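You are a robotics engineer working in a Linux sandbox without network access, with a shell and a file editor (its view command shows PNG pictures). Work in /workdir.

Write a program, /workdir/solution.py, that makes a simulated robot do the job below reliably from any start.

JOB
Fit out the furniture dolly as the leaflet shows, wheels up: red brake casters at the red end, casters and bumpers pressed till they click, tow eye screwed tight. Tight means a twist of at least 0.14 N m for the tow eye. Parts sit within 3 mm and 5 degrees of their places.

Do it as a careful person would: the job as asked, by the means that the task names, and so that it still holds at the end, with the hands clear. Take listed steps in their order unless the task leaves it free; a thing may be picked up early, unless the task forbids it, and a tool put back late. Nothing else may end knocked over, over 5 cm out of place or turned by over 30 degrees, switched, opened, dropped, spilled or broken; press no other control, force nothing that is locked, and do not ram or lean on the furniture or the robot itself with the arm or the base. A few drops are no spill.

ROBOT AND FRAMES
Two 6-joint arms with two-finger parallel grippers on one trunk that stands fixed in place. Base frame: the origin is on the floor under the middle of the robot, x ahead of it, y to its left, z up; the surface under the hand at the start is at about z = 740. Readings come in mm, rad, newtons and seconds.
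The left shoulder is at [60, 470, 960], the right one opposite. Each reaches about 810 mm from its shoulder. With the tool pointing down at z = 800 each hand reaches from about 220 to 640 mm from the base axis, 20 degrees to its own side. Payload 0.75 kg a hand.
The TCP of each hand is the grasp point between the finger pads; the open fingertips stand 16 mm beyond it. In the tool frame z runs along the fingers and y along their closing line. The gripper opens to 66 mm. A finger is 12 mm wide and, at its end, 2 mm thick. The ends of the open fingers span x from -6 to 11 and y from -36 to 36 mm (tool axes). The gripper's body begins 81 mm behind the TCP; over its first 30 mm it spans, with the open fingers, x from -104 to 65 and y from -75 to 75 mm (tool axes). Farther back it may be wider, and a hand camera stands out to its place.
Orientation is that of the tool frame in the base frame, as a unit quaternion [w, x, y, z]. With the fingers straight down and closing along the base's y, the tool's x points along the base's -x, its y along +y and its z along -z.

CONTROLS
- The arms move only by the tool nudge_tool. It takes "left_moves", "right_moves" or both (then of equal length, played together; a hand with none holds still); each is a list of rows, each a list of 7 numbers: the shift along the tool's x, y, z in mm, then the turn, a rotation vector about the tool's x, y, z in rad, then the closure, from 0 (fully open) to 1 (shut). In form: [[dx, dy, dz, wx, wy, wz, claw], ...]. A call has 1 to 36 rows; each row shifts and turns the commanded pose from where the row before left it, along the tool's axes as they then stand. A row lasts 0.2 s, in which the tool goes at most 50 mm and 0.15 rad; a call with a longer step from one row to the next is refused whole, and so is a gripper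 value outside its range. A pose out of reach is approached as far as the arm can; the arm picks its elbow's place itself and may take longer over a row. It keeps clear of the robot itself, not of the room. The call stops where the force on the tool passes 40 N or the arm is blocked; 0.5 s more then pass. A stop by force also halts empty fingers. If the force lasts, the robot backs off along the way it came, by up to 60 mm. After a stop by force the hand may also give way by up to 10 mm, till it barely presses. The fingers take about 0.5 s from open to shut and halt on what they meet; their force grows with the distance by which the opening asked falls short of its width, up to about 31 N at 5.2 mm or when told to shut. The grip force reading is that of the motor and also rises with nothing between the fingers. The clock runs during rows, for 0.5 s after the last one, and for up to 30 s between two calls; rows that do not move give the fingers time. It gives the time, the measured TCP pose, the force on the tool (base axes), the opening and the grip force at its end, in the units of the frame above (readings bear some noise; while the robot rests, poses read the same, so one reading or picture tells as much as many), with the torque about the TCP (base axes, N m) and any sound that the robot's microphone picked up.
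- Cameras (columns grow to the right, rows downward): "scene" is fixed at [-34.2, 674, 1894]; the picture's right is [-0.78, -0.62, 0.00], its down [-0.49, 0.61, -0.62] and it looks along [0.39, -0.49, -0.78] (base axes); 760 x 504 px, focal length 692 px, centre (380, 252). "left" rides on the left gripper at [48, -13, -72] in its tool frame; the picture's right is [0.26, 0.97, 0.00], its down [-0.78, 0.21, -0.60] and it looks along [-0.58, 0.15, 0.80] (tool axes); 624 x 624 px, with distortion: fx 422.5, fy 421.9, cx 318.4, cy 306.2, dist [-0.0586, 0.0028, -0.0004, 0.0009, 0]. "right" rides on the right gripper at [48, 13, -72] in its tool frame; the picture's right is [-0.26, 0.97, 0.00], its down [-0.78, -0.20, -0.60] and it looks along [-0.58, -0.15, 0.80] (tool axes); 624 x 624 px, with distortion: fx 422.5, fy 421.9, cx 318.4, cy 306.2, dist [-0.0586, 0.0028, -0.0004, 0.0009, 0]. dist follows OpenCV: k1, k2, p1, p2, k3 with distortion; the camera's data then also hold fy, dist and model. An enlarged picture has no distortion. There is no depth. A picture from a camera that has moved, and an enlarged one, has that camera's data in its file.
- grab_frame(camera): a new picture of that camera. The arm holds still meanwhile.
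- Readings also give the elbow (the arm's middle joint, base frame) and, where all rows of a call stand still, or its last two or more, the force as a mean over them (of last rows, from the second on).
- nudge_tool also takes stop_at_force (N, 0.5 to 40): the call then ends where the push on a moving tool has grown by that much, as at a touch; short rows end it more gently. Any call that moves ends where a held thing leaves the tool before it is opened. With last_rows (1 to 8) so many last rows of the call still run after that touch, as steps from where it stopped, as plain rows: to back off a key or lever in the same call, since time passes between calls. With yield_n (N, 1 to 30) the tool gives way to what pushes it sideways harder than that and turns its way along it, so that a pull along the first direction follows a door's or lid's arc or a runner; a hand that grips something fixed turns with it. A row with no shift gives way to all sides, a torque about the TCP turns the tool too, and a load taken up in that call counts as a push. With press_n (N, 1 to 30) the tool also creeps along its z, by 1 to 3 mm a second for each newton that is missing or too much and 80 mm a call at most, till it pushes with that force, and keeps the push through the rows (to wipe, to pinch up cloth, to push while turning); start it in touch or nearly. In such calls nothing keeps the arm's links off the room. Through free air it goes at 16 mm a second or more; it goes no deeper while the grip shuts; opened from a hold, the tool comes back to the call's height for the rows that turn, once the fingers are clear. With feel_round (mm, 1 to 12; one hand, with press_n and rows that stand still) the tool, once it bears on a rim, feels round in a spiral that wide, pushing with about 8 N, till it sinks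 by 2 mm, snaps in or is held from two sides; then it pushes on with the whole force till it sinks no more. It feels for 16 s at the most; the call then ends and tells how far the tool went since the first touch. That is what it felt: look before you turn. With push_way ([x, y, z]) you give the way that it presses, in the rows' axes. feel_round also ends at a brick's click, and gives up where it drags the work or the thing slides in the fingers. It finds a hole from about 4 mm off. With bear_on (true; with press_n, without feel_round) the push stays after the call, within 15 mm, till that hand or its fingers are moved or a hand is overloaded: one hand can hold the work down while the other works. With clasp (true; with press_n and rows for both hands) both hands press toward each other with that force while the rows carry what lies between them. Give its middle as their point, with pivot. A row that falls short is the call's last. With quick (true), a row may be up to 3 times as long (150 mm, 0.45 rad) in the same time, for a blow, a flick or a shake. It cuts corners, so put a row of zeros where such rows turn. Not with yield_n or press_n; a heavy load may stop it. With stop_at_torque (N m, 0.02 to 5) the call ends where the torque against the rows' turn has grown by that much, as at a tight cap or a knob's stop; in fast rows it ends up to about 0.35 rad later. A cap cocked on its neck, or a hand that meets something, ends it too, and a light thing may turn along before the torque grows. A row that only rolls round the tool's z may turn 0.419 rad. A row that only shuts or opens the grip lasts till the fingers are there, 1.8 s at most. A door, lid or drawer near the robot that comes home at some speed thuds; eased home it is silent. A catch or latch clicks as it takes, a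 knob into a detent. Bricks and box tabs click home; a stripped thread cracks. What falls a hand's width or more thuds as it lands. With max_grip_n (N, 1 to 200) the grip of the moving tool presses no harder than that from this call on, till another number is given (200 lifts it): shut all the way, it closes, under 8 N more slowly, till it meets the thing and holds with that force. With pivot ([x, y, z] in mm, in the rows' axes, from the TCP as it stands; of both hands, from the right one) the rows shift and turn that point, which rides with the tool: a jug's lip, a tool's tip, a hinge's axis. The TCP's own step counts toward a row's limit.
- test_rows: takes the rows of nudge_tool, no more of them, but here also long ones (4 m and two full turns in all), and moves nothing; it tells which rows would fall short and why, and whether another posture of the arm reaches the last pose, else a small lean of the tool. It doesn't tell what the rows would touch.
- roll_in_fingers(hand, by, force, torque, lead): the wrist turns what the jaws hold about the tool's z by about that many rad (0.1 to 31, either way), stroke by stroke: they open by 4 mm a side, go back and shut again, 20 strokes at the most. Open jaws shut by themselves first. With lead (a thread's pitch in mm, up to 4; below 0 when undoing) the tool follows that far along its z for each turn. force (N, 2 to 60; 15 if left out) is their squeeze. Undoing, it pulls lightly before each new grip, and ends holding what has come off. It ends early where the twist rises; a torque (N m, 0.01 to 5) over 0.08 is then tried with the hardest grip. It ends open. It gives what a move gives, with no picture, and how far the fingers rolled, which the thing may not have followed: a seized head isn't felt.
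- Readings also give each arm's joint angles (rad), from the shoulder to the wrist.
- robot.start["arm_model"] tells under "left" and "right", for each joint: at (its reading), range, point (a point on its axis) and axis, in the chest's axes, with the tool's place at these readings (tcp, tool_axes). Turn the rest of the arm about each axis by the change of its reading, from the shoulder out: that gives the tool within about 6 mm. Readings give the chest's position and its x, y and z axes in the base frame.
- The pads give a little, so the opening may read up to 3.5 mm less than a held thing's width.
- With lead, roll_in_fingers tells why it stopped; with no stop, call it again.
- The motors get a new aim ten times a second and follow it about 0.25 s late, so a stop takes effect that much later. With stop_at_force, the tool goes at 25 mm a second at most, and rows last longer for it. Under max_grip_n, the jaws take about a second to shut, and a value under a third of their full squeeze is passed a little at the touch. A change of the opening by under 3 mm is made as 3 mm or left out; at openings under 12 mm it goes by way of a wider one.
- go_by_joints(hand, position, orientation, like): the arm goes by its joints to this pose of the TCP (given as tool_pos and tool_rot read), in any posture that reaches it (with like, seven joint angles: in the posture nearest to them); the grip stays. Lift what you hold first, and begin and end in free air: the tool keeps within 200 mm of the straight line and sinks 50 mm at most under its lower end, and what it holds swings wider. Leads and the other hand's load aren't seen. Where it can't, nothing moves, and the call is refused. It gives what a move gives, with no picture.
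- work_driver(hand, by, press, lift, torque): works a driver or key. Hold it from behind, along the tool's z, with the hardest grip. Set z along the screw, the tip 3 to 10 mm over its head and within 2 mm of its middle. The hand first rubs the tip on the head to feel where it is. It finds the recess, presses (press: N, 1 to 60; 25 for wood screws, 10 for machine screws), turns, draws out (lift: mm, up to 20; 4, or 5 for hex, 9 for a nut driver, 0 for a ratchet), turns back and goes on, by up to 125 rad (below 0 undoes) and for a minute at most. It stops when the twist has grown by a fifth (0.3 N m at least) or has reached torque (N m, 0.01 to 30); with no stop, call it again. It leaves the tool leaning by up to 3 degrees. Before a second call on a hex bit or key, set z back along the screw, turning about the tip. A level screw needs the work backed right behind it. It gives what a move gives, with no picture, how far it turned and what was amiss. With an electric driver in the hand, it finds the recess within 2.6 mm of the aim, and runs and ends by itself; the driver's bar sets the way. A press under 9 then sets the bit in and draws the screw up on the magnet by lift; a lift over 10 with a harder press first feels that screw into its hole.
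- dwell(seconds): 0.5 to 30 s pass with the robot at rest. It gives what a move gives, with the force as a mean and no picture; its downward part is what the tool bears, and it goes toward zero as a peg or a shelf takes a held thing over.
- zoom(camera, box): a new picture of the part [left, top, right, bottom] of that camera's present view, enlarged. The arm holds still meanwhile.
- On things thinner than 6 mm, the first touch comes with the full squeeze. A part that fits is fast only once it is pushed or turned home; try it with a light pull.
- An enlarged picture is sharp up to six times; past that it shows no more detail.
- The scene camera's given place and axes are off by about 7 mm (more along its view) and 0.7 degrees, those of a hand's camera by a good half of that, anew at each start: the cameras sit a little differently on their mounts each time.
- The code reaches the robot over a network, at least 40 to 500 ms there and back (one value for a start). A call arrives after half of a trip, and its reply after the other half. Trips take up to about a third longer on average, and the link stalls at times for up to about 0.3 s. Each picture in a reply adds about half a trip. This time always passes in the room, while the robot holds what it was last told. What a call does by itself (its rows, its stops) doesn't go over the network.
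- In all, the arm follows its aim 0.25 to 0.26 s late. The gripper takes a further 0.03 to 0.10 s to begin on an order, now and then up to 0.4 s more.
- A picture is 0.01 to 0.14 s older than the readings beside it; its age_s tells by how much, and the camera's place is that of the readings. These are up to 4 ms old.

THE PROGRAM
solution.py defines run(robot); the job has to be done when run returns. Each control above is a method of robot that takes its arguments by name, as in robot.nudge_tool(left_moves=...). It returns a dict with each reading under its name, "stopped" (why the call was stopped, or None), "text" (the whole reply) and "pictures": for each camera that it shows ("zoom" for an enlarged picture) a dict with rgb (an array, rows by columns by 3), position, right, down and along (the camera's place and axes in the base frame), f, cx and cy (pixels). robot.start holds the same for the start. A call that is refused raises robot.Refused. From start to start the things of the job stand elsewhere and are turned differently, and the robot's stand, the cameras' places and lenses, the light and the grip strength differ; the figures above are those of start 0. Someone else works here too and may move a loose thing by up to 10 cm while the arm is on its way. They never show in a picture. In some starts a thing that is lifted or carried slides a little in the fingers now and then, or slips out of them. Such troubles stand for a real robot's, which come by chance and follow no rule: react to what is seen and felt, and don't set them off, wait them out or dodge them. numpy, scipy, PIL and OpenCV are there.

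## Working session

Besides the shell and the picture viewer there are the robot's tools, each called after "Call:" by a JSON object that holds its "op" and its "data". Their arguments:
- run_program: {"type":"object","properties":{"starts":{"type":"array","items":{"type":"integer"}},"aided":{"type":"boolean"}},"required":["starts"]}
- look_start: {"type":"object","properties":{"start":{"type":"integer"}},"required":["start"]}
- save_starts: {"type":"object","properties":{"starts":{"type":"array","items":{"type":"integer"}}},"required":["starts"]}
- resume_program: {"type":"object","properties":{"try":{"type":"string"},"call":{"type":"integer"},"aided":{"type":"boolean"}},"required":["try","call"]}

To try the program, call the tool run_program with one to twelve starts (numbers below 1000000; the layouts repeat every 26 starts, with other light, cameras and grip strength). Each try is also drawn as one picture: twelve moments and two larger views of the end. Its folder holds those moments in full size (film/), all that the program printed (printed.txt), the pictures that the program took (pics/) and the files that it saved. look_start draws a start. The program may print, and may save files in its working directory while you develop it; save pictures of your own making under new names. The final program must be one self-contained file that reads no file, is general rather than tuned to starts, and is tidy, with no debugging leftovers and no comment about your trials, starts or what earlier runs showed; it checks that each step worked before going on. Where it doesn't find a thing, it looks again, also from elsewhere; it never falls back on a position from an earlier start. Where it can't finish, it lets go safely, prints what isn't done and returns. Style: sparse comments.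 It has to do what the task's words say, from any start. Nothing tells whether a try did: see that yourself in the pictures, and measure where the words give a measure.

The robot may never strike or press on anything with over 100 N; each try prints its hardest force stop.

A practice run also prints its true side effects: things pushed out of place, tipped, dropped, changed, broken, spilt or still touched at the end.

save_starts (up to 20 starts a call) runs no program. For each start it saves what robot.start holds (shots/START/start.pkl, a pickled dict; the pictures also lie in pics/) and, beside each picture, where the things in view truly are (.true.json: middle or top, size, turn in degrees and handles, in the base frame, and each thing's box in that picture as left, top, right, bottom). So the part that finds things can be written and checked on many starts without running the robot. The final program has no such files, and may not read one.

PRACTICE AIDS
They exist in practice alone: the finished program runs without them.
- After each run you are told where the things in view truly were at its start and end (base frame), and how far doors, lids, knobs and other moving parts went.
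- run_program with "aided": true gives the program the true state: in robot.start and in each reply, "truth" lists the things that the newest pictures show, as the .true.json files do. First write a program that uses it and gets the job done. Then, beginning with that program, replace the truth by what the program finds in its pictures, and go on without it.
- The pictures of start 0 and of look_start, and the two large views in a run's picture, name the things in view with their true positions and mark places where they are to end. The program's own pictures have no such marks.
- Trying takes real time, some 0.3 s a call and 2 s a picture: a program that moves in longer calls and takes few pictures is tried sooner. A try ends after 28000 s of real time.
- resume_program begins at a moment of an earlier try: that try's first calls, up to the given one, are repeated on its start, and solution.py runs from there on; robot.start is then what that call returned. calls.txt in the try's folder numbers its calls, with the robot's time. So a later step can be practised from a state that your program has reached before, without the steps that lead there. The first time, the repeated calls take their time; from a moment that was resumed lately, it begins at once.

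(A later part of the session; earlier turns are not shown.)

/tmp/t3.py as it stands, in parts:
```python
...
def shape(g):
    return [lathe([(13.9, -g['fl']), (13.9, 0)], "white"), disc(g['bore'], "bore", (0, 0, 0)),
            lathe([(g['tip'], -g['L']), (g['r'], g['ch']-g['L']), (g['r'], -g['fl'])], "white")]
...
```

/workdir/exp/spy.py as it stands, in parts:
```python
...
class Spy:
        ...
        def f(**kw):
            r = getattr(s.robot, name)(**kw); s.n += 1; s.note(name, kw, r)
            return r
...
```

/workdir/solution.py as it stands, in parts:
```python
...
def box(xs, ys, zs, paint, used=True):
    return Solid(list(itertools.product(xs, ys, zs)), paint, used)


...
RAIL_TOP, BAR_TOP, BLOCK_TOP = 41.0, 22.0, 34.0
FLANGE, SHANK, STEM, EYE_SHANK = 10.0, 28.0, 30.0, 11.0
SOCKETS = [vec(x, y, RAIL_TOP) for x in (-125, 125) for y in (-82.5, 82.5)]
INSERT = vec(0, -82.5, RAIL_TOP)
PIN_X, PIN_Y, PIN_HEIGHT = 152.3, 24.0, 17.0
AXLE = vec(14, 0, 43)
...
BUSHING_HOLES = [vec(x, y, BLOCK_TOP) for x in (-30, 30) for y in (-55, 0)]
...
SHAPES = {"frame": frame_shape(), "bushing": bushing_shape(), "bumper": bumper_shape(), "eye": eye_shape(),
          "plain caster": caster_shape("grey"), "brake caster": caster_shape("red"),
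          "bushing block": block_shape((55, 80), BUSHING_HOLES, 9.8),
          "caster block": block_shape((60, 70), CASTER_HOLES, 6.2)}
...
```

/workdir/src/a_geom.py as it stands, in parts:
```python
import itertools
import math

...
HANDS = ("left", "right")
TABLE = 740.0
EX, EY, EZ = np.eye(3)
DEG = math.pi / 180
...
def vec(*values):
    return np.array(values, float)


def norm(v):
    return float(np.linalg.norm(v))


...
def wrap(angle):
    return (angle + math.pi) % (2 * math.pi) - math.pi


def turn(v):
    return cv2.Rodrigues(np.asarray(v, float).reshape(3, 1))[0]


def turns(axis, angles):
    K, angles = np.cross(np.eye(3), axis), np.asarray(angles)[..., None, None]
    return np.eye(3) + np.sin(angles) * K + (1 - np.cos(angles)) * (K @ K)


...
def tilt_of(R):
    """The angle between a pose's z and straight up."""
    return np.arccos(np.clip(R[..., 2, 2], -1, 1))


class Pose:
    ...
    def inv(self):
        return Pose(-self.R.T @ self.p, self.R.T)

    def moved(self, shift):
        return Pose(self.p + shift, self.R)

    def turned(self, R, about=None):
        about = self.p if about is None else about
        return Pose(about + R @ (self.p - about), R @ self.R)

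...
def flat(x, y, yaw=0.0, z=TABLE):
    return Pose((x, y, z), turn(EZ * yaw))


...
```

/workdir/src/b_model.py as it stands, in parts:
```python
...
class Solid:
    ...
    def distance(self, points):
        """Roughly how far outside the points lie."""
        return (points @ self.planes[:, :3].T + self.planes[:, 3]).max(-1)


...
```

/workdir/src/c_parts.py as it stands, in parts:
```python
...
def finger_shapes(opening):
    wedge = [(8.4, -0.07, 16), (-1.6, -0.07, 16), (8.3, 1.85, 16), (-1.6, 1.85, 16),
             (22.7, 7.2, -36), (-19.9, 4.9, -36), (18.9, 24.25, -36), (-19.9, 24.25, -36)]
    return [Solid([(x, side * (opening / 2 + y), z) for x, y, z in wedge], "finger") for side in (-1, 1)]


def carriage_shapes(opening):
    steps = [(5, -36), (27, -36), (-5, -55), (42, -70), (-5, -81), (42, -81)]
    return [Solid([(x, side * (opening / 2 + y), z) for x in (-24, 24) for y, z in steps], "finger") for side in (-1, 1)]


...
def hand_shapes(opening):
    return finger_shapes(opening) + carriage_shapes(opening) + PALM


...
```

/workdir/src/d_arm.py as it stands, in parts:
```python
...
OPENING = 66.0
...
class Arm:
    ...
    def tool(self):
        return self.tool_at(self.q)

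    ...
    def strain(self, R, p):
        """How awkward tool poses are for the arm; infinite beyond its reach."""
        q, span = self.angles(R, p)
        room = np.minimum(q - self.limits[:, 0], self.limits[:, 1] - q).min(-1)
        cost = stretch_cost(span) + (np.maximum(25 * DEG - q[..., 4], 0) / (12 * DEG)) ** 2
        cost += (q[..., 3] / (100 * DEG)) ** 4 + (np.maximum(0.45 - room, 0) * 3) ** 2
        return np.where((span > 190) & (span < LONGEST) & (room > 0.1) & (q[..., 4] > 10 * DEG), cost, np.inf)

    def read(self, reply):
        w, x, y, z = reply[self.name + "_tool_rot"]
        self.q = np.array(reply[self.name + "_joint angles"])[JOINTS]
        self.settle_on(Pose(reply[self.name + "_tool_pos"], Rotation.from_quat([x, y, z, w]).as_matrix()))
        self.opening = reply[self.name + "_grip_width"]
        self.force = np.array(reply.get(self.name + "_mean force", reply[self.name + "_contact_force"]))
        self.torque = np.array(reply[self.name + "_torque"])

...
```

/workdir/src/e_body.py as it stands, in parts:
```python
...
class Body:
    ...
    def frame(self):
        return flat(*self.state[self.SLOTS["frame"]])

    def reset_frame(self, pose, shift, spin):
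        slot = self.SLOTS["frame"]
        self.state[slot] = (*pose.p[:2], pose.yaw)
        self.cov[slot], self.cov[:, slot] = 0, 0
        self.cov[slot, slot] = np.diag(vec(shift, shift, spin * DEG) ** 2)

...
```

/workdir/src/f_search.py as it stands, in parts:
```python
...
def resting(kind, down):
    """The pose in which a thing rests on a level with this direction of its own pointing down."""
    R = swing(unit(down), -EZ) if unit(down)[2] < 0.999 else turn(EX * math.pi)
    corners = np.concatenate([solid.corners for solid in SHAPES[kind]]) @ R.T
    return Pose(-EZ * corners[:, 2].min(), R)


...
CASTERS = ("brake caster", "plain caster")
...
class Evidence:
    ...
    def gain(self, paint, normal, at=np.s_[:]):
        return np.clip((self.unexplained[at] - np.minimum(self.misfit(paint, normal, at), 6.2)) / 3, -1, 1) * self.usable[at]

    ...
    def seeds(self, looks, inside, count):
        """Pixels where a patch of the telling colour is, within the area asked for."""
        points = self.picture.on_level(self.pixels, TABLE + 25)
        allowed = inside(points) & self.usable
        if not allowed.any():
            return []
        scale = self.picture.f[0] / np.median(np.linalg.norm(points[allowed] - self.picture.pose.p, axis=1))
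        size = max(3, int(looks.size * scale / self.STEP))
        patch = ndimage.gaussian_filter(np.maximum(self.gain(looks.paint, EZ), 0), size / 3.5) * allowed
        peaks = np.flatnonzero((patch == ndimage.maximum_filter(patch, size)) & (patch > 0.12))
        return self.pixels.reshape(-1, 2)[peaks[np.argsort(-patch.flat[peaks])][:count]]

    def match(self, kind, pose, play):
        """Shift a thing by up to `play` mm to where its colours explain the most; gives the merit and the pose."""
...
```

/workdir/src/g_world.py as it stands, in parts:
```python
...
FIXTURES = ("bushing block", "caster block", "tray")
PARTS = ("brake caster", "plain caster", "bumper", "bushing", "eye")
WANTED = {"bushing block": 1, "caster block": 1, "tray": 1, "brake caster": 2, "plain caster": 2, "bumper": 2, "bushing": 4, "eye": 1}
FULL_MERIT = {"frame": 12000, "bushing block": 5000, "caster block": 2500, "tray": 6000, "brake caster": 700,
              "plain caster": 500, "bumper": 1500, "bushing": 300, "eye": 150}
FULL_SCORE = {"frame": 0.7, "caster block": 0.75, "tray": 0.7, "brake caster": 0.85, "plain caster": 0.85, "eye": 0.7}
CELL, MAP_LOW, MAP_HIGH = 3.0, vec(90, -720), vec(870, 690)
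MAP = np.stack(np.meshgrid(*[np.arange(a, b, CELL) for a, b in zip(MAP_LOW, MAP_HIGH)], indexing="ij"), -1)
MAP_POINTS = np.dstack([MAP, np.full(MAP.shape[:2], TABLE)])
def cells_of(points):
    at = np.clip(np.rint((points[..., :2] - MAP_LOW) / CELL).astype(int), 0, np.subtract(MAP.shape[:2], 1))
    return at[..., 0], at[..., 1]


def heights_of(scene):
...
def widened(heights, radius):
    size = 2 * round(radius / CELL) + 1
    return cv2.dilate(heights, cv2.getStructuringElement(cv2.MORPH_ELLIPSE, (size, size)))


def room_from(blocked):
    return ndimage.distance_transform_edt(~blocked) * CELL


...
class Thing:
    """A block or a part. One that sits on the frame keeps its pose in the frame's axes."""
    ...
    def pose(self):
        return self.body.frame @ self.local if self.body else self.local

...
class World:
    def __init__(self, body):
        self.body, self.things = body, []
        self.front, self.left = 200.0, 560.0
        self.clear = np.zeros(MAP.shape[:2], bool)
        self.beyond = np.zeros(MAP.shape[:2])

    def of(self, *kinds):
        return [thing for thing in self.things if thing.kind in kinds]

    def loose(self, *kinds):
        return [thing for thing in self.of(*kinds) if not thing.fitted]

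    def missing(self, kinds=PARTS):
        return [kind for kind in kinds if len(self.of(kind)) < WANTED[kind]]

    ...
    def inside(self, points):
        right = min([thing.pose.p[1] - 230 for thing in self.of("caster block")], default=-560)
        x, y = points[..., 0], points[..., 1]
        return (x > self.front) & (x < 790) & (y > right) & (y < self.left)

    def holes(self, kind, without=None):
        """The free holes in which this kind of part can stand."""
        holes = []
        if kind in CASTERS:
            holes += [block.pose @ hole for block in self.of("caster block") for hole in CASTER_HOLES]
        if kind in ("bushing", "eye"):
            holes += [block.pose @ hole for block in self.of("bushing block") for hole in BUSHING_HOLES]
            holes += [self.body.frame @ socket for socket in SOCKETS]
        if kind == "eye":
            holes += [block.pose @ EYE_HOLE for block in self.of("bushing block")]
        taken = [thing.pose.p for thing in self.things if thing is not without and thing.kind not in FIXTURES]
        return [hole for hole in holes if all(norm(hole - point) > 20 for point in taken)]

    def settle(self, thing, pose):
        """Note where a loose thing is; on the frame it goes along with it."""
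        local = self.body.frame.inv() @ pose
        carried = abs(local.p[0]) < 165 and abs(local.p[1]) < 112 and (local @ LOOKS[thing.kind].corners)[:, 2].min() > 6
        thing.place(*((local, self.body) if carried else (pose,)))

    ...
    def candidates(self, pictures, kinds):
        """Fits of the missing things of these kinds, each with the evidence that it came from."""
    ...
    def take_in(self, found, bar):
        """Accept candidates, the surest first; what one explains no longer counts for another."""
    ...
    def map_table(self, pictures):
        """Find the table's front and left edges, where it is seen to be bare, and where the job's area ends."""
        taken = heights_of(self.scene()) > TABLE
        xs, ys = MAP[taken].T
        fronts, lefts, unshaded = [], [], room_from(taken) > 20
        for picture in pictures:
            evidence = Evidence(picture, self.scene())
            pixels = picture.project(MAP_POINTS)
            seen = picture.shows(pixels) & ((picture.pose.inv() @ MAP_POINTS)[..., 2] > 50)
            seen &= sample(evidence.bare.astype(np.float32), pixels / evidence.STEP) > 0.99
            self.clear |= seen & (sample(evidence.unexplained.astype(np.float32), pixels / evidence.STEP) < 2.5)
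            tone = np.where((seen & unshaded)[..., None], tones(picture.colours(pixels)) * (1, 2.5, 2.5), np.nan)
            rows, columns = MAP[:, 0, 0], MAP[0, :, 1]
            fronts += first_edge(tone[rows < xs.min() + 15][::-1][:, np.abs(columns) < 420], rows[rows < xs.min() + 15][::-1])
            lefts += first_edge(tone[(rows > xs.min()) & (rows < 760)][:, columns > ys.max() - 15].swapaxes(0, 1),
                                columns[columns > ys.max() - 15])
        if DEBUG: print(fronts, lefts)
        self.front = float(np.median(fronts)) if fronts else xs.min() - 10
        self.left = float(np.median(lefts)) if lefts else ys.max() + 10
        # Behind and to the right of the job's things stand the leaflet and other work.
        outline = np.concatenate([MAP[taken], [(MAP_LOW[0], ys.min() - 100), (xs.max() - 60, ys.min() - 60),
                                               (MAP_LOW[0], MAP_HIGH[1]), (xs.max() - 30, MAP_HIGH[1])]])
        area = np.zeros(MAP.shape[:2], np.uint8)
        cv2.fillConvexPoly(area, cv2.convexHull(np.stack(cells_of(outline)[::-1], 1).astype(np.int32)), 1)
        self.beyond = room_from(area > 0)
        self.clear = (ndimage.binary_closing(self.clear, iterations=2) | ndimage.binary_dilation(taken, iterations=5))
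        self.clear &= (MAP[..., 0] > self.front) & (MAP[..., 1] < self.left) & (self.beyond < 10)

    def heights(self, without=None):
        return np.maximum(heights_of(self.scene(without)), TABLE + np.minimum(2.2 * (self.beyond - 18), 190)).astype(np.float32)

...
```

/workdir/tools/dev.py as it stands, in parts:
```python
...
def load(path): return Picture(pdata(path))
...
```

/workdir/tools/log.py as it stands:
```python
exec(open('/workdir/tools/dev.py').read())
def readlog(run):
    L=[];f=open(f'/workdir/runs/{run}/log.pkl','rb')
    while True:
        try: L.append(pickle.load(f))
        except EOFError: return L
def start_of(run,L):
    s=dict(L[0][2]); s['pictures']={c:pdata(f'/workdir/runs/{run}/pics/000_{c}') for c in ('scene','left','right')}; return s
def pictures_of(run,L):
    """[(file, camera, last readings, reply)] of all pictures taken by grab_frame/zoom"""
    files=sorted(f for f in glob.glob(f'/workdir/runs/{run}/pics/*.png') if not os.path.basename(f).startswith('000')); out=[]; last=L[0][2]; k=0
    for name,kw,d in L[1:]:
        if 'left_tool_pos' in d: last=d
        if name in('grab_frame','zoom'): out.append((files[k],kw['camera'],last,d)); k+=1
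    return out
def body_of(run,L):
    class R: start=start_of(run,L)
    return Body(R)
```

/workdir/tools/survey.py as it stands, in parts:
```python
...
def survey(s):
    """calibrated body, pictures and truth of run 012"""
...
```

View /tmp/a.png

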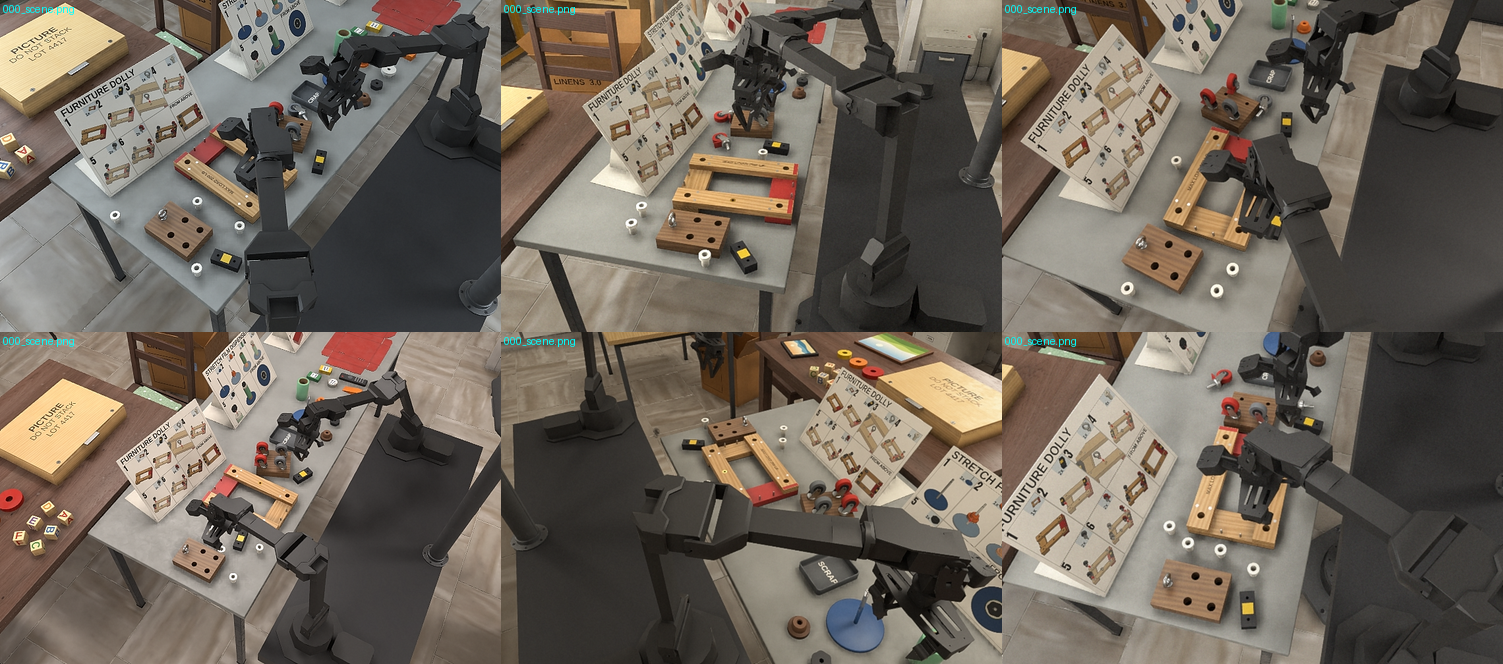

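```bash
cd /workdir; python3 - <<'E'
import re
p='src/g_world.py'; s=open(p).read()
s=s.replace("        if DEBUG: print(fronts, lefts)\n","")
s=s.replace("self.front, self.left = 200.0, 560.0","self.front, self.left = 240.0, 520.0")
s=s.replace("return (x > self.front) & (x < 790) & (y > right) & (y < self.left)","return (x > self.front - 15) & (x < 790) & (y > right) & (y < self.left + 15)")
s=s.replace('"bushing block": 5000, "caster block": 2500','"bushing block": 3000, "caster block": 2000')
s=s.replace('FULL_SCORE = {"frame": 0.7, "caster block": 0.75,','FULL_SCORE = {"frame": 0.7, "caster block": 0.7,')
open(p,'w').write(s)
p='src/f_search.py'; s=open(p).read()
s=s.replace("""        patch = ndimage.gaussian_filter(np.maximum(self.gain(looks.paint, EZ), 0), size / 3.5) * allowed
""","""        patch = ndimage.gaussian_filter(np.maximum(self.gain(looks.paint, EZ), 0), size / 3.5) * allowed
        familiar, usable = (ndimage.uniform_filter(a.astype(np.float32), size + int(110 * scale / self.STEP))
                            for a in ((self.unexplained < 4) & self.usable, self.usable))
        patch *= np.clip(familiar / (usable + 0.01) * 3 - 0.5, 0, 1) if looks.size < 200 else 1
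""")
open(p,'w').write(s)
E
cat > /tmp/t.py <<'E'
exec(open('/workdir/tools/survey.py').read())
KIND={'dolly frame':'frame','caster bushing':'bushing','end bumper':'bumper','tow eye':'eye','scrap tray':'tray'}
_fe=first_edge
EE=[]
def first_edge(t,p):
    r=_fe(t,p); EE.append(int(r[0]) if r else 0); return r
for s in map(int,sys.argv[1:]):
    b,pics,T=survey(s); t0=time.time(); w=World(b); EE.clear()
    w.take_in(w.candidates(pics[:1],FIXTURES),.7); w.take_in(w.candidates(pics[1:4],FIXTURES),.7); pool=w.candidates(pics[1:4],('brake caster','bumper','bushing')); w.take_in(pool,.7); pool+=w.candidates(pics[1:4],('plain caster','eye')); w.take_in(pool,.7); m1=w.missing(WANTED); t1=time.time()
    for p in pics[4:]:
        w.take_in(w.candidates([p],FIXTURES[:2]),.7)
        pool+=w.candidates([p],PARTS); w.take_in(pool,.7)
    m1+=['/']+w.missing(); w.take_in(pool,.52); t2=time.time();  w.map_table(pics)
    bad=[]
    for th in w.things:
        c=th.pose@vec(0,0,{'bumper':13,'bushing':-9,'eye':14.5,'tray':14,'bushing block':17,'caster block':17}.get(th.kind,10))
        if 'caster' in th.kind and 'block' not in th.kind: c=c+th.pose.R[:,0]*(12 if 'brake' in th.kind else 2.5)
        d,t=min([(norm(c-t['centre']),k) for k,t in enumerate(T) if KIND.get(t['name'],t['name'])==th.kind]+[(999,0)]); t=T[t]
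        dy=wrap(th.pose.yaw-t['yaw']*DEG)/DEG if th.kind in CASTERS else 0
        if d>4.5 or abs(dy)>8 or abs(tilt_of(th.pose.R)/DEG-(t.get('tilt') or 0))>6: bad.append('%s d%.0f yaw%.0f tilt%.0f/%s'%(th.kind,d,dy,tilt_of(th.pose.R)/DEG,t.get('tilt')))
    print(s,'%.0f %.0f %.0f'%(t1-t0,t2-t1,time.time()-t2),m1,w.missing(WANTED),'edge',w.front,w.left,bad,'\n   ',[e for e in EE[::2] if e],[e for e in EE[1::2] if e],flush=True)
    pickle.dump(([(t.kind,t.pose.p,t.pose.R) for t in w.things],w.front,w.left,w.clear,w.beyond),open(f'/tmp/world{s}.pkl','wb'))
E
export OMP_NUM_THREADS=1 OPENBLAS_NUM_THREADS=1; (python3 /tmp/t.py 0 1 2 3 4 5 > /tmp/o1 2>&1 &  python3 /tmp/t.py 6 7 8 9 10 11 > /tmp/o2 2>&1; wait); cat /tmp/o1 /tmp/o2
```

```text
0 28 18 3 ['plain caster', '/'] [] edge 292.5 388.5 [] 
    [292, 292, 292, 292] [388, 391, 388, 388]
1 29 0 3 ['/'] [] edge 244.5 388.5 [] 
    [244, 244, 241, 244] [388, 388, 388, 388]
2 30 5 3 ['bumper', 'bushing', '/'] [] edge 213.0 391.5 ['bumper d157 yaw0 tilt180/0'] 
    [241, 184] [391, 391, 391, 412]
3 30 0 2 ['/'] [] edge 292.5 490.5 ['tray d20 yaw0 tilt0/0', 'bushing d10 yaw0 tilt0/5'] 
    [292, 292, 292, 205] [490, 487, 490, 511]
4 30 4 3 ['tray', 'bumper', 'bushing', '/'] ['tray'] edge 244.5 402.0 ['eye d5 yaw0 tilt0/0', 'plain caster d8 yaw-1 tilt0/0', 'plain caster d8 yaw-5 tilt0/0'] 
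    [241, 244, 244] [391, 412]
5 25 39 2 ['plain caster', 'bushing', '/', 'plain caster'] ['plain caster'] edge 292.5 289.5 [] 
    [292, 292, 292, 292] [289, 289, 289, 286, 289, 286]
6 24 2 2 ['bushing', '/'] [] edge 292.5 490.5 ['eye d7 yaw0 tilt0/0', 'bushing d5 yaw0 tilt0/6'] 
    [292, 292, 292, 292, 292] [490, 487, 490, 490]
7 28 0 2 ['/'] [] edge 241.5 438.0 ['tray d5 yaw0 tilt0/0', 'brake caster d5 yaw-6 tilt93/92', 'plain caster d7 yaw3 tilt0/4'] 
    [241, 241, 244, 241, 244] [439, 439, 436, 436]
8 29 51 2 ['caster block', 'tray', 'plain caster', 'bumper', 'bushing', '/', 'plain caster'] ['tray', 'plain caster'] edge 243.0 439.5 ['brake caster d6 yaw-0 tilt0/0', 'brake caster d7 yaw0 tilt0/0', 'plain caster d7 yaw-1 tilt0/0', 'caster block d13 yaw0 tilt1/0'] 
    [244, 241] [439, 439, 439, 439]
9 31 0 3 ['/'] [] edge 292.5 436.5 [] 
    [292, 295, 295, 292, 292] [436, 436, 436, 439]
10 28 11 2 ['plain caster', '/'] [] edge 243.0 340.5 ['plain caster d3 yaw-148 tilt92/93'] 
    [244, 244, 241, 241] [340, 340, 340, 337]
11 29 40 3 ['plain caster', '/'] [] edge 244.5 490.5 [] 
    [244, 244, 244, 241, 241] [490, 490, 487]
```

```bash
cd /workdir; python3 - <<'E'
p='src/g_world.py'; s=open(p).read()
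s=s.replace("self.front = float(np.median(fronts)) if fronts else xs.min() - 10","self.front = sorted(fronts)[len(fronts) // 2] if fronts else xs.min() - 10")
s=s.replace("self.left = float(np.median(lefts)) if lefts else ys.max() + 10","self.left = sorted(lefts)[(len(lefts) - 1) // 2] if lefts else ys.max() + 10")
open(p,'w').write(s)
E
cat > src/h_plan.py <<'E'


# ---------------------------------------------------------------- ways to hold a part and to bring it to its place

PINCH = vec(3, 0, 11)                      # where the fingertips hold a part, in the tool's axes
GAPE = 24.0                                # how much wider than a part the fingers open for it
RELAY, HANDOVER, TOO_HARD = 3.0, 4.0, 40.0
OTHER = {"left": "right", "right": "left"}
SIDE = {"left": 1, "right": -1}


def stacked(poses):
    return np.array([pose.R for pose in poses]), np.array([pose.p for pose in poses])


def composed(outer, inner):
    """Every pose of one stack applied to every pose of another."""
    (Ra, pa), (Rb, pb) = outer, inner
    return Ra[:, None] @ Rb, pa[:, None] + pb @ np.swapaxes(Ra, 1, 2)


def spun(pose, step=20, period=360):
    return [pose.turned(turn(EZ * angle * DEG)) for angle in range(0, period, step)]


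def sprinkled(solids, spacing):
    ends = np.concatenate([solid.ends for solid in solids])
    points = np.concatenate([np.linspace(a, b, 2 + int(norm(b - a) / spacing)) for a, b in ends])
    return points[np.unique(np.round(points / (0.4 * spacing)), axis=0, return_index=True)[1]]


@functools.lru_cache(None)
def hand_points(opening):
    return sprinkled(finger_shapes(opening), 16), sprinkled(carriage_shapes(opening) + PALM, 32)


class Grip:
    """The tool's pose in the axes of the part that it holds."""

    def __init__(self, tool, width, cost=0.0, mounts=False):
        self.tool, self.width, self.cost, self.mounts = tool, width, cost, mounts
        self.gape = min(round(width + GAPE), OPENING)
        down = -tool.R[2]
        lean = math.atan2(down[0], down[2]) / DEG
        # The camera sees a part's tip best when it is on the lower side of a leaning hand.
        self.mount_cost = max(15 - lean, 0) / 35 + (max(abs(lean) - 30, 0) / 14) ** 2 if mounts else np.inf


def pinches(centre, closing, approach, angles, width, cost=0.0, mounts=False):
    grips = []
    for angle, y in itertools.product(angles, (closing, -closing)):
        z = turn(closing * angle * DEG) @ approach
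        R = np.stack([np.cross(y, z), y, z], 1)
        grips.append(Grip(Pose(centre - R @ PINCH, R), width, cost, mounts))
    return grips


def both_ways(*angles):
    return sorted({sign * angle for angle in angles for sign in (1, -1)})


ROUND = [turn(EZ * angle * DEG) @ EX for angle in range(0, 180, 20)]
CASTER_GRIPS = (pinches(vec(2, 0, 24), EY, -EZ, both_ways(0, 15, 28, 38, 46, 54), 25.3, mounts=True)
                + pinches(AXLE, EY, -EZ, (0, 20, 35, 50, 65), 25.3, 0.5)
                + pinches(vec(0, 0, -11), EX, EZ, both_ways(45, 60, 75), 9.0, 0.5))
GRIPS = {"plain caster": CASTER_GRIPS, "brake caster": CASTER_GRIPS,
         "bushing": [grip for way in ROUND for grip in pinches(vec(0, 0, 6), way, -EZ, both_ways(0, 18, 30, 42, 52), 26.5, mounts=True)
                     + pinches(vec(0, 0, 5), way, -EZ, both_ways(90, 135), 26.5, 1.0)],
         "bumper": (pinches(vec(0, 0, 15), EX, -EZ, both_ways(0, 15, 28, 38, 46, 54), 33.0, mounts=True)
                    + pinches(vec(0, 0, 13), EX, -EZ, both_ways(135), 33.0, 1.0)
                    + pinches(vec(0, 0, 13), EZ, EX, both_ways(0, 45, 135) + [180], 25.0, 1.0)),
         "eye": (pinches(vec(0, 0, RING), EX, -EZ, [0], 33.2, mounts=True)
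                 + pinches(vec(0, 0, RING), EX, -EZ, both_ways(18, 34, 50), 33.2, 0.5))}


class Relief:
    """The heights of all that a hand must keep clear of."""

    def __init__(self, heights):
        self.heights = heights
        # For the fingers, then for the hand's body: heights widened by a margin, and the cost of dipping into them.
        self.levels = [[(heights - 3, np.inf), (widened(heights, 3) - 3, 2.0), (widened(heights, 9) - 3, 0.5)],
                       [(widened(heights, 6) + 3, np.inf), (widened(heights, 9) + 9, 2.0), (widened(heights, 18) + 16, 0.5)]]

    def crowding(self, R, p, groups):
        cost = np.zeros(len(p))
        for points, levels in zip(groups, self.levels):
            at = (R.reshape(-1, 3) @ points.T).reshape(len(p), 3, -1).swapaxes(1, 2) + p[:, None]
            cells = cells_of(at)
            cost += np.max([np.where((at[..., 2] < heights[cells]).any(1), price, 0) for heights, price in levels], 0)
        return cost

    def cost(self, arm, poses, grips, lift=35):
        """How awkward each grip is at each pose of a part, and a little above it."""
        R, p = composed(stacked(poses), stacked([grip.tool for grip in grips]))
        cost = np.maximum(arm.strain(R, p), arm.strain(R, p + lift * EZ) - 0.5) + [grip.cost for grip in grips]
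        gapes = np.array([grip.gape for grip in grips])
        for gape in set(gapes):
            tried = np.isfinite(cost) & (gapes == gape)
            if tried.any():
                cost[tried] += self.crowding(R[tried], p[tried], hand_points(gape))
        return cost


def clashes(grips, others):
    """The cost of two hands holding one part at once, for each pair of grips, as they come and go."""
    def reaching(held, coming):
        clouds = [grip.tool @ np.concatenate([np.concatenate(hand_points(opening)) - back * EZ for opening, back in
                                              ((round(grip.width), 0), (grip.gape, 0), (grip.gape, 25))]) for grip in coming]
        starts, cloud = np.cumsum([0] + [len(points) for points in clouds[:-1]]), np.concatenate(clouds)
        room = []
        for grip in held:
            points = grip.tool.inv() @ cloud
            gaps = [solid.distance(points) * (1 if k < 2 else 0.45) for k, solid in enumerate(hand_shapes(grip.width))]
            room.append(np.minimum.reduceat(np.min(gaps, 0), starts))
        return np.array(room)

    room = np.minimum(reaching(grips, others), reaching(others, grips).T)
    return np.where(room > 5, np.maximum(11 - room, 0) / 3, np.inf)


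@functools.lru_cache(None)
def caster_clashes():
    return clashes(CASTER_GRIPS, CASTER_GRIPS)


MEETING_TURNS = Rotation.random(1500, random_state=1).as_matrix()


class Route:
    """The cheapest way of a part to any of some poses: at once, set down to be taken anew, or from hand to hand."""

    def __init__(self, world, thing, goals, mounting=True, holding=None):
        self.world, self.thing, self.goals, self.arms = world, thing, goals, world.body.arms
        self.relief = Relief(world.heights(thing))
        self.grips = GRIPS[thing.kind] + [holding] * bool(holding)
        extra = np.array([grip.mount_cost if mounting else 0 for grip in self.grips])
        self.direct = {hand: self.relief.cost(arm, goals, self.grips) + extra for hand, arm in self.arms.items()}
        self.to_go = {hand: self.direct[hand].min(0) for hand in HANDS}
        self.rests, self.meetings = [], []

    def widen(self):
        """Take in the ways that lead by a resting place or the other hand."""
        self.rests = self.world.rests(self.thing, self.goals[0].p)
        if self.rests:
            self.resting = {hand: self.relief.cost(arm, self.rests, self.grips) for hand, arm in self.arms.items()}
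        if self.thing.kind in CASTERS:
            self.meetings = [Pose((self.world.front + 95, 0, TABLE + 150), R) for R in MEETING_TURNS]
            self.meeting = {hand: self.relief.cost(arm, self.meetings, self.grips) for hand, arm in self.arms.items()}
            self.clash = caster_clashes()
            if len(self.grips) > len(CASTER_GRIPS):
                self.clash = np.pad(np.vstack([self.clash, clashes(self.grips[-1:], CASTER_GRIPS)]), ((0, 0), (0, 1)), constant_values=np.inf)
        for _ in range(3):
            self.to_go = {hand: np.min([cost.min(0) for cost in self.ways(hand).values()], 0) for hand in HANDS}
        return self

    def ways(self, hand):
        """For each kind of next step, the whole cost by the part's next pose and the grip held now."""
        ways, usual = {"goal": self.direct[hand]}, slice(len(GRIPS[self.thing.kind]))
        if self.rests:
            onward = np.min([(self.resting[taker] + self.to_go[taker])[:, usual].min(1) for taker in HANDS], 0)
            ways["rest"] = self.resting[hand] + onward[:, None] + RELAY
        if self.meetings:
            onward = self.meeting[OTHER[hand]] + self.to_go[OTHER[hand]]
            ways["hand over"] = self.meeting[hand] + (onward[:, None] + self.clash).min(2) + HANDOVER
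        return ways

    def first(self):
        """The cost from where the part lies, with the hand and grip to take it by."""
        costs = np.array([self.relief.cost(self.arms[hand], [self.thing.pose], self.grips)[0] + self.to_go[hand] for hand in HANDS])
        hand, grip = np.unravel_index(costs.argmin(), costs.shape)
        return costs.min(), HANDS[hand], self.grips[grip]

    def next(self, hand):
        """The cost from the grip held now, the step to take, the part's pose at it and the other hand's grip."""
        step, costs = min(((step, costs[:, -1]) for step, costs in self.ways(hand).items()), key=lambda way: way[1].min())
        k, taken = costs.argmin(), None
        if step == "hand over":
            taken = self.grips[(self.meeting[OTHER[hand]][k] + self.to_go[OTHER[hand]] + self.clash[-1]).argmin()]
        return costs[k], step, {"goal": self.goals, "rest": self.rests, "hand over": self.meetings}[step][k], taken


# ---------------------------------------------------------------- the places on the frame, and moving the frame into reach

class Seat:
    def __init__(self, kind, point, name):
        self.kind, self.point, self.name, self.thing = kind, point, name, None
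        self.poses = spun(Pose(point), 180 if kind == "bumper" else 20)

    def goals(self, frame):
        return [frame @ pose for pose in self.poses]


def leaflet_steps():
    """The seats to fill, step by step."""
    ends = {-1: "plain", 1: "red"}
    return [[Seat("bumper", vec(PIN_X * end, 0, BAR_TOP), f"the bumper at the {ends[end]} end") for end in ends],
            [Seat("eye", INSERT, "the tow eye")],
            [Seat("bushing", socket, f"a bushing at the {ends[np.sign(socket[0])]} end") for socket in SOCKETS],
            *[[Seat(kind, socket + FLANGE * EZ, f"a {kind} at the {ends[end]} end") for socket in SOCKETS if socket[0] * end > 0]
              for end, kind in ((-1, "plain caster"), (1, "brake caster"))]]


def reach_cost(arm, seat, frames):
    """How hard it is for an arm to fill a seat at each pose of the frame, with nothing in the way."""
    grips = [grip for grip in GRIPS[seat.kind] if grip.mounts]
    if seat.kind == "bumper":
        R, p = composed(frames, stacked([Pose(seat.point) @ grip.tool for grip in grips]))
        return (arm.strain(R, p + 20 * EZ) + [grip.mount_cost for grip in grips]).min(1)
    radii = np.arange(200.0, 900.0, 10)
    grips = [grip for grip in grips if abs(grip.tool.R[0, 1]) > 0.99] if seat.kind == "bushing" else grips
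    poses = [flat(*(arm.shoulder[:2] + (r, 0)), yaw, TABLE + seat.point[2] + 20) for r in radii for yaw in np.arange(4) * math.pi / 2]
    cost = arm.strain(*composed(stacked(poses), stacked([grip.tool for grip in grips]))) + [grip.mount_cost for grip in grips]
    places = frames[1] + frames[0] @ seat.point
    table = np.minimum(cost.reshape(len(radii), -1).min(1), TOO_HARD)
    return np.interp(np.linalg.norm((places - arm.shoulder)[:, :2], axis=1), radii, table)


RAIL_GRIPS = [grip for x in range(-105, 106, 35) for y in (-82.5, 82.5)
              for grip in pinches(vec(x, y, RAIL_TOP - 8), EY, -EZ, both_ways(0, 16, 32, 44), 54.0, 0.5 * (abs(x) > 80))]
FOOTPRINT = vec(170, 110)


def frame_stack(places):
    return turns(EZ, places[..., 2]), np.concatenate([places[..., :2], np.full(places.shape[:-1] + (1,), TABLE)], -1)


def room_beside(places, points):
    """How far points lie outside the frame at each of its places (x, y, yaw)."""
    R, p = frame_stack(places)
    local = (points - p[..., None, :2]) @ R[..., :2, :2]
    return (np.abs(local) - FOOTPRINT).max(-1).min(-1)


def borne(world, frames, point):
    """Whether the table is right under this point of the frame."""
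    return (frames[1] + frames[0] @ point)[..., 0] > world.front + 12


class Shift:
    """A slide of the frame along a path, the parts that lie in its way and the hands' grips on its rails."""

    def __init__(self, path, in_the_way):
        self.path, self.in_the_way, self.grips = [flat(*place) for place in path], in_the_way, {}

    def swept(self):
        return widened(heights_of([([box(*zip(-FOOTPRINT, FOOTPRINT), (0, 1), "wood")], pose) for pose in self.path]), 12) > TABLE

    def find_grips(self, world):
        scene = [(SHAPES[thing.kind], thing.pose) for thing in world.things if not thing.body and thing not in self.in_the_way]
        around = Relief(np.maximum(heights_of(scene), world.backdrop()))
        carried = Relief(heights_of(world.scene()[:1] + [(SHAPES[thing.kind], thing.pose) for thing in world.things if thing.body]))
        carried.levels[0] = [(heights - 20 * (heights < TABLE + RAIL_TOP), price) for heights, price in carried.levels[0]]
        costs = {hand: np.maximum(around.cost(arm, self.path[::3], RAIL_GRIPS).max(0), carried.cost(arm, self.path[:1], RAIL_GRIPS)[0])
                 for hand, arm in world.body.arms.items()}
        options = {hand: [k for k in np.argsort(costs[hand])[:30] if costs[hand][k] < 6] for hand in HANDS}
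        if not all(options.values()):
            return np.inf
        left, right = ([RAIL_GRIPS[k] for k in options[hand]] for hand in HANDS)
        apart = np.array([[(self.path[0].R @ (a.tool @ PINCH - b.tool @ PINCH)) for b in right] for a in left])
        total = costs["left"][options["left"], None] + costs["right"][options["right"]] + clashes(left, right) * 3
        total += np.where(apart[..., 1] > 100, np.maximum(200 - np.linalg.norm(apart, axis=2), 0) / 40, np.inf)
        a, b = np.unravel_index(total.argmin(), total.shape)
        self.grips = {"left": left[a], "right": right[b]}
        return total.min()


def shifts_for(world, seat, later):
    """Slides of the frame that bring a seat into reach, and the later ones too if may be; the best first."""
    here, arms = world.body.state[Body.SLOTS["frame"]], world.body.arms
    moves = np.array(list(itertools.product(np.arange(-220, 81, 15), np.arange(-180, 181, 15), np.arange(-42, 43, 7) * DEG)))
    places = here + moves
    frames = frame_stack(places)
    margin = 35 * np.abs(np.sin(places[:, 2]))
    steady = np.all([borne(world, (frames[0], frames[1] - margin[:, None] * EX), vec(x, 0, 0)) for x in (-100, 100)], 0)
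    keep = steady & borne(world, frames, seat.point) & (places[:, 0] < max(here[0] + 1, 480))
    moves, places = moves[keep], places[keep]
    frames = frame_stack(places)

    def need(seat):
        parts = [thing.pose.p for thing in world.loose(seat.kind)]
        detour = {hand: RELAY * all(norm(point - arm.shoulder) > 740 for point in parts) for hand, arm in arms.items()}
        cost = np.min([reach_cost(arm, seat, frames) + detour[hand] for hand, arm in arms.items()], 0)
        return np.where(borne(world, frames, seat.point), cost, np.inf)

    cost = 1.5 * need(seat) + sum(np.minimum(need(other), 9) * (0.7 if other.kind in ("bumper", "eye") else 0.35) for other in later)
    cost += np.linalg.norm(moves * (1, 1, 200), axis=1) / 120 + 4 * (np.abs(wrap(places[:, 2] - world.first_yaw)) > 28.5 * DEG)
    keep = np.argsort(cost)[:2500]
    keep = keep[cost[keep] < 2 * TOO_HARD]
    # The frame goes straight, or first toward the robot and then sideways and round.
    share = np.linspace(0, 1, 7)[:, None]
    legs = np.array([np.tile(share, 3), np.clip(np.hstack([2 * share, 2 * share - 1, 2 * share - 1]), 0, 1)])
    paths = (here + moves[keep, None, None] * legs).reshape(-1, len(share), 3)
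    cost = (cost[keep, None] + (0, 0.3)).ravel()
    blocking = {}
    for thing in world.things:
        if not thing.body and norm(thing.pose.p[:2] - here[:2]) < 520:
            points = (thing.pose @ sprinkled(SHAPES[thing.kind], 30))[:, :2]
            points = points if thing.kind in FIXTURES else points[ConvexHull(points).vertices]
            room = room_beside(paths, points)
            blocking[thing] = room.min(1) < min(10, room[0, 0] - 1)
            cost += np.where(blocking[thing], RELAY if thing.kind in ("bushing", "bumper") else np.inf, 0)
    offered = []
    for k in np.argsort(cost):
        if np.isfinite(cost[k]) and all(norm((paths[k, -1] - place) * (1, 1, 200)) > 32 for place in offered):
            offered.append(paths[k, -1])
            yield Shift(paths[k], [thing for thing in blocking if blocking[thing][k]])
E
python3 - <<'E'
p='/workdir/src/g_world.py'; s=open(p).read()
a=s.index("    def heights(self, without=None):"); b=s.index("def first_edge")
s=s[:a]+'''    def backdrop(self):
        return (TABLE + np.clip(2.2 * (self.beyond - 18), 0, 190)).astype(np.float32)

    def heights(self, without=None):
        return np.maximum(heights_of(self.scene(without)), self.backdrop())

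    def spots(self, thing, avoid=False, count=16):
        """Bare places on the table with room for a part, spread out, those that both arms reach first."""
        room = room_from(~self.clear | (heights_of(self.scene(thing)) > TABLE) | avoid)[::3, ::3]
        roomy = room > (56 if thing.kind == "bumper" else 32)
        points, spots = MAP_POINTS[::3, ::3][roomy], []
        far = np.max([np.linalg.norm(points - arm.shoulder, axis=1) for arm in self.body.arms.values()], 0)
        for point in points[np.argsort(far - 2 * np.minimum(room[roomy], 65))]:
            if len(spots) < count and all(norm(point - spot) > 30 + 4 * len(spots) for spot in spots):
                spots.append(point)
        return spots

    def on_table(self, thing, avoid=False, count=16):
        """Poses in which a bushing or bumper may be stood on the table."""
        stance = LOOKS[thing.kind].stances[0]
        return [pose for spot in self.spots(thing, avoid, count) for pose in spun(stance.moved(spot), 30, 180 if thing.kind == "bumper" else 1)]

    def rests(self, thing, goal):
        """Poses in which a part may be set down on its way."""
        holes = [hole for hole in self.holes(thing.kind, thing) if norm(hole - goal) > 20]
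        poses = [pose for hole in holes for pose in spun(Pose(hole), 30, {"bushing": 1, "eye": 180}.get(thing.kind, 360))]
        if thing.kind in CASTERS:
            others = [other.pose @ AXLE for other in self.loose(*CASTERS) if other is not thing]
            return [pose for pose in poses if all(norm(pose @ AXLE - axle) > 60 for axle in others)]
        if thing.kind == "eye":
            return poses
        poses += self.on_table(thing)
        if thing.kind == "bumper" and tilt_of(thing.pose.R) > 120 * DEG:
            poses += [pose for spot in self.spots(thing, count=6) for pose in spun(LOOKS["bumper"].stances[3].moved(spot), 45)]
        return poses


'''+s[b:]
s=s.replace("""            holes += [block.pose @ hole for block in self.of("bushing block") for hole in BUSHING_HOLES]
            holes += [self.body.frame @ socket for socket in SOCKETS]
        if kind == "eye":
""","""            holes += [self.body.frame @ socket for socket in SOCKETS]
        if kind == "bushing":
            holes += [block.pose @ hole for block in self.of("bushing block") for hole in BUSHING_HOLES]
        if kind == "eye":
""")
s=s.replace("        self.body, self.things = body, []\n","        self.body, self.things, self.first_yaw = body, [], body.frame.yaw\n")
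open(p,'w').write(s)
p='/workdir/src/a_geom.py'; s=open(p).read()
s=s.replace("import itertools\n","import functools\nimport itertools\n"); open(p,'w').write(s)
E
cat > /tmp/mkworld.py <<'E'
# worlds from the truth, edges as found
exec(open('/workdir/tools/survey.py').read())
KIND={'dolly frame':'frame','caster bushing':'bushing','end bumper':'bumper','tow eye':'eye','scrap tray':'tray'}
def true_pose(t):
    kind=KIND.get(t['name'],t['name']); tilt=t.get('tilt') or 0; yaw=t['yaw']*DEG
    R=turn(EZ*yaw)
    if tilt>45 and kind in CASTERS: R=R@turn(EX*math.pi/2)
    elif tilt>45: R=R@turn(EY*tilt*DEG)
    c=vec(0,0,{'bumper':13,'bushing':-9,'eye':14.5,'tray':14,'bushing block':17,'caster block':17,'frame':20}.get(kind,10))
    if kind in CASTERS: c[0]=12 if 'brake' in kind else 2.5
    return kind,Pose(t['centre']-R@c,R)
def world_of(s):
    run=f'012_start{s}'; L=readlog(run); b=body_of(run,L); allT={}
    for _,_,d in L:
        for t in d.get('truth',[]): allT[(t['name'],tuple(np.round(np.array(t['centre'])/10)))]=t
    seen,front,left,clear,beyond=pickle.load(open(f'/tmp/world{s}.pkl','rb')); things=[]
    for t in allT.values():
        kind=KIND.get(t['name'],t['name'])
        if kind=='frame': b.reset_frame(true_pose(t)[1],1,1)
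        elif kind in WANTED:
            P=true_pose(t)[1]
            for k,p,R in seen:
                if k==kind and (t.get('tilt') or 0)>45 and norm(p-P.p)<12: P=Pose(p,R)
            if all(norm(P.p-o.pose.p)>15 for o in things): things.append(Thing(kind,P))
    w=World(b); w.things=things; w.front,w.left,w.clear,w.beyond=max(front,242),left,clear&(MAP[...,0]>242),beyond
    return w
E
cat > /tmp/p.py <<'E'
exec(open('/tmp/mkworld.py').read())
def lean(g): return int(round(math.atan2(-g.tool.R[2,0],-g.tool.R[2,2])/DEG))
def best(w,seat):
    out=[]
    for t in w.loose(seat.kind):
        r=Route(w,t,seat.goals(w.body.frame)); f=r.first()
        out.append((f[0],t,r))
    if min(o[0] for o in out)>RELAY+1: out=[(r.widen().first()[0],t,r) for _,t,r in out]
    return min(out,key=lambda o:o[0])
def carry(w,t,goals,mount=True):
    s=''
    for k in range(5):
        c,h,g=Route(w,t,goals,mount).widen().first()
        if not np.isfinite(c): return s+'STUCK'
        s+='%s%d'%(h[0].upper(),lean(g))
        while True:
            c,step,pose,g2=Route(w,t,goals,mount,g).widen().next(h)
            if step!='hand over': break
            h,g=OTHER[h],g2; s+='=%s%d'%(h[0].upper(),lean(g))
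        w.settle(t,pose)
        if step=='goal': return s
        s+='>(%d,%d,%d)'%(*pose.p[:2],pose.p[2]-TABLE)
for s in map(int,sys.argv[1:]):
    w=world_of(s); b=w.body; t0=time.time(); steps=leaflet_steps(); print('==',s,b.state[36:]/(1,1,DEG),w.front,w.missing(WANTED))
    for si,step in enumerate(steps):
        line=[]
        for it in range(8):
            seats=[x for x in step if not x.thing]
            if not seats: break
            hard=lambda seat:min(min(reach_cost(a,seat,stacked([b.frame]))[0] for a in b.arms.values()),50)+min(norm(b.frame@seat.point-a.shoulder) for a in b.arms.values())/200
            seat=(min if step[0].kind=='bumper' else max)(seats,key=hard)
            c,t,r=best(w,seat)
            if not borne(w,stacked([b.frame]),seat.point)[0]: c=np.inf
            if c>(9 if seat.kind not in CASTERS else 16):
                later=[x for st in steps for x in st if not x.thing and x is not seat]; here=b.state[36:].copy(); ok=None
                for n,sh in enumerate(itertools.islice(shifts_for(w,seat,later),10)):
                    gc=sh.find_grips(w)
                    if gc<12:
                        b.state[36:]=(*sh.path[-1].p[:2],sh.path[-1].yaw); c2=best(w,seat)[0]; b.state[36:]=here
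                        if c2<min(c-2,25): ok=sh; break
                if ok:
                    for o in sh.in_the_way: line.append('aside %s %s'%(o.kind,carry(w,o,w.on_table(o,sh.swept(),30),False)))
                    b.state[36:]=(*sh.path[-1].p[:2],sh.path[-1].yaw); line.append('[c%.0f SHIFT#%d %s g%.1f]'%(c,n,np.round((b.state[36:]-here)/(1,1,DEG)),gc)); continue
                line.append('[no shift]')
                if not np.isfinite(c): line.append('FAIL'); break
            line.append('%s(%.1f)'%(carry(w,t,seat.goals(b.frame)),c)); seat.thing=t; t.fitted=True
        print('  ',step[0].kind,' '.join(line),flush=True)
    print('   cpu %.0f'%(time.time()-t0))
E
export OMP_NUM_THREADS=1 OPENBLAS_NUM_THREADS=1; (timeout 550 python3 /tmp/p.py 0 1 2 3 4 5 > /tmp/o1 2>&1 &  timeout 550 python3 /tmp/p.py 6 7 8 9 10 11 > /tmp/o2 2>&1; wait); cat /tmp/o1 /tmp/o2
```

```text
== 0 [535.  15.  -1.] 292.5 []
   bumper L15(0.0) aside bushing L0 [cinf SHIFT#1 [-70.  30. -28.] g0.9] R38(2.5)
   eye L0>(315,33,41)R0(4.5)
   bushing L42(1.2) L0>(315,33,41)R30(3.4) L18(0.0) L30(0.2)
   plain caster R15(0.0) R105=L15(7.8)
   brake caster R28>(475,-266,34)R50=L46(11.6) R28(0.0)
   cpu 12
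== 1 [481.   1.  10.] 244.5 []
   bumper L15(0.0) [cinf SHIFT#0 [-85. -45. -21.] g0.2] R28(0.9)
   eye L0>(289,60,41)R0(4.4)
   bushing L30(0.3) L0>(289,60,41)R30(3.1) L30(0.1) L30(0.4)
   plain caster R28(0.5) R15(0.0)
   brake caster R38(1.1) R15(0.0)
   cpu 7
== 2 [ 422.   86. -177.] 242 []
   bumper R28(0.1) L28(3.0)
   eye L0(0.4)
   bushing L30(0.8) L30(0.0) R18(0.0) L30(0.1)
   plain caster R38(1.8) R-35=L46(8.1)
   brake caster [no shift] FAIL
   cpu 19
== 3 [550. 127. -83.] 292.5 []
   bumper L0(0.4) R38(1.9)
   eye L0(0.5)
   bushing [cinf SHIFT#0 [-70. -45. -14.] g2.6] R30(1.4) L30(0.0) L30(0.0) L18(0.0)
   plain caster R0>(498,-215,34)R65=L38(11.7) R15>(498,-215,34)R65=L38(10.7)
   brake caster R28(0.6) R28(0.6)
   cpu 12
== 4 [555.  27.  86.] 244.5 []
   bumper L15(0.1) R28(0.1)
   eye [cinf SHIFT#0 [-175.  -15.   21.] g1.0] L0(2.4)
   bushing L42(2.2) L18(0.0) L30(0.4) [no shift] FAIL
   plain caster R28(0.5) R15(0.0)
   brake caster R28>(534,-241,34)R46(6.2) R28(0.0)
   cpu 17
== 5 [510. -75. -90.] 292.5 []
   bumper R15(0.0) L15(1.3)
   eye L-34>(427,50,41)R34>(427,-200,41)R0(8.7)
   bushing L30(1.1) R42(3.0) L18(0.0) [cinf SHIFT#0 [-70. -15.   7.] g1.0] R52(6.8)
   plain caster R38(0.7) [no shift] FAIL
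   brake caster R28(0.0) R15(0.2)
   cpu 17
== 6 [505.  60.  -1.] 292.5 []
   bumper L15(0.0) [cinf SHIFT#0 [-70.  45.   0.] g0.2] R0>(360,-117,0)L38(6.4)
   eye L0(1.8)
   bushing L30(0.8) L18(0.0) L18(0.0) L18(0.0)
   plain caster R28(0.5) R0>(460,-143,34)R38(4.8)
   brake caster R38(2.2) R28>(460,-143,34)L46(6.3)
   cpu 10
== 7 [530.  39. 179.] 242 []
   bumper L15(0.0) [cinf SHIFT#4 [-115.   15. -353.] g0.6] R-15>(306,-135,0)L28(6.0)
   eye L0(0.4)
   bushing L42(1.4) L18(0.0) L18(0.0) L18(0.0)
   plain caster R38(0.6) R0>(448,-138,34)L46(5.5)
   brake caster [no shift] FAIL
   cpu 22
== 8 [456.  91. -91.] 243.0 []
   bumper L0(0.4) R15(0.1)
   eye L0(0.4)
   bushing R30(0.1) L18(0.0) L30(0.2) L30(0.4)
   plain caster R0>(548,-200,34)R65=L38(12.3) R15>(548,-200,34)R-35=L46(14.3)
   brake caster R28(0.8) R38(2.5)
   cpu 10
== 9 [542.  29. -11.] 292.5 []
   bumper L15(0.0) [cinf SHIFT#1 [-85.  15. -21.] g1.1] R38(1.6)
   eye L0>(307,40,41)R0(4.5)
   bushing L42(1.2) L0>(307,40,41)R30(3.0) L30(0.1) L30(0.4)
   plain caster R28(0.5) R-35=L46(8.9)
   brake caster R28>(443,-260,34)R65=L38(11.5) R28(0.0)
   cpu 11
== 10 [534. -16.  96.] 243.0 []
   bumper L15(0.0) aside bushing L0 [cinf SHIFT#0 [-145.   30.   21.] g1.0] R15(0.3)
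   eye L0(2.7)
   bushing L42(1.7) L18(0.0) L42(1.1) L18(0.0)
   plain caster R28(0.1) R-105=L38(6.8)
   brake caster R46(3.9) R28(0.0)
   cpu 8
== 11 [440. 101. -89.] 244.5 []
   bumper L28(1.4) [cinf SHIFT#1 [-55.   0.   0.] g0.0] R15(0.0)
   eye L0(0.4)
   bushing L30(0.1) L18(0.0) L18(0.0) L18(0.0)
   plain caster R15>(440,-105,34)L38(3.9) R105=L28(5.3)
   brake caster R28(0.0) [no shift] FAIL
   cpu 23
```

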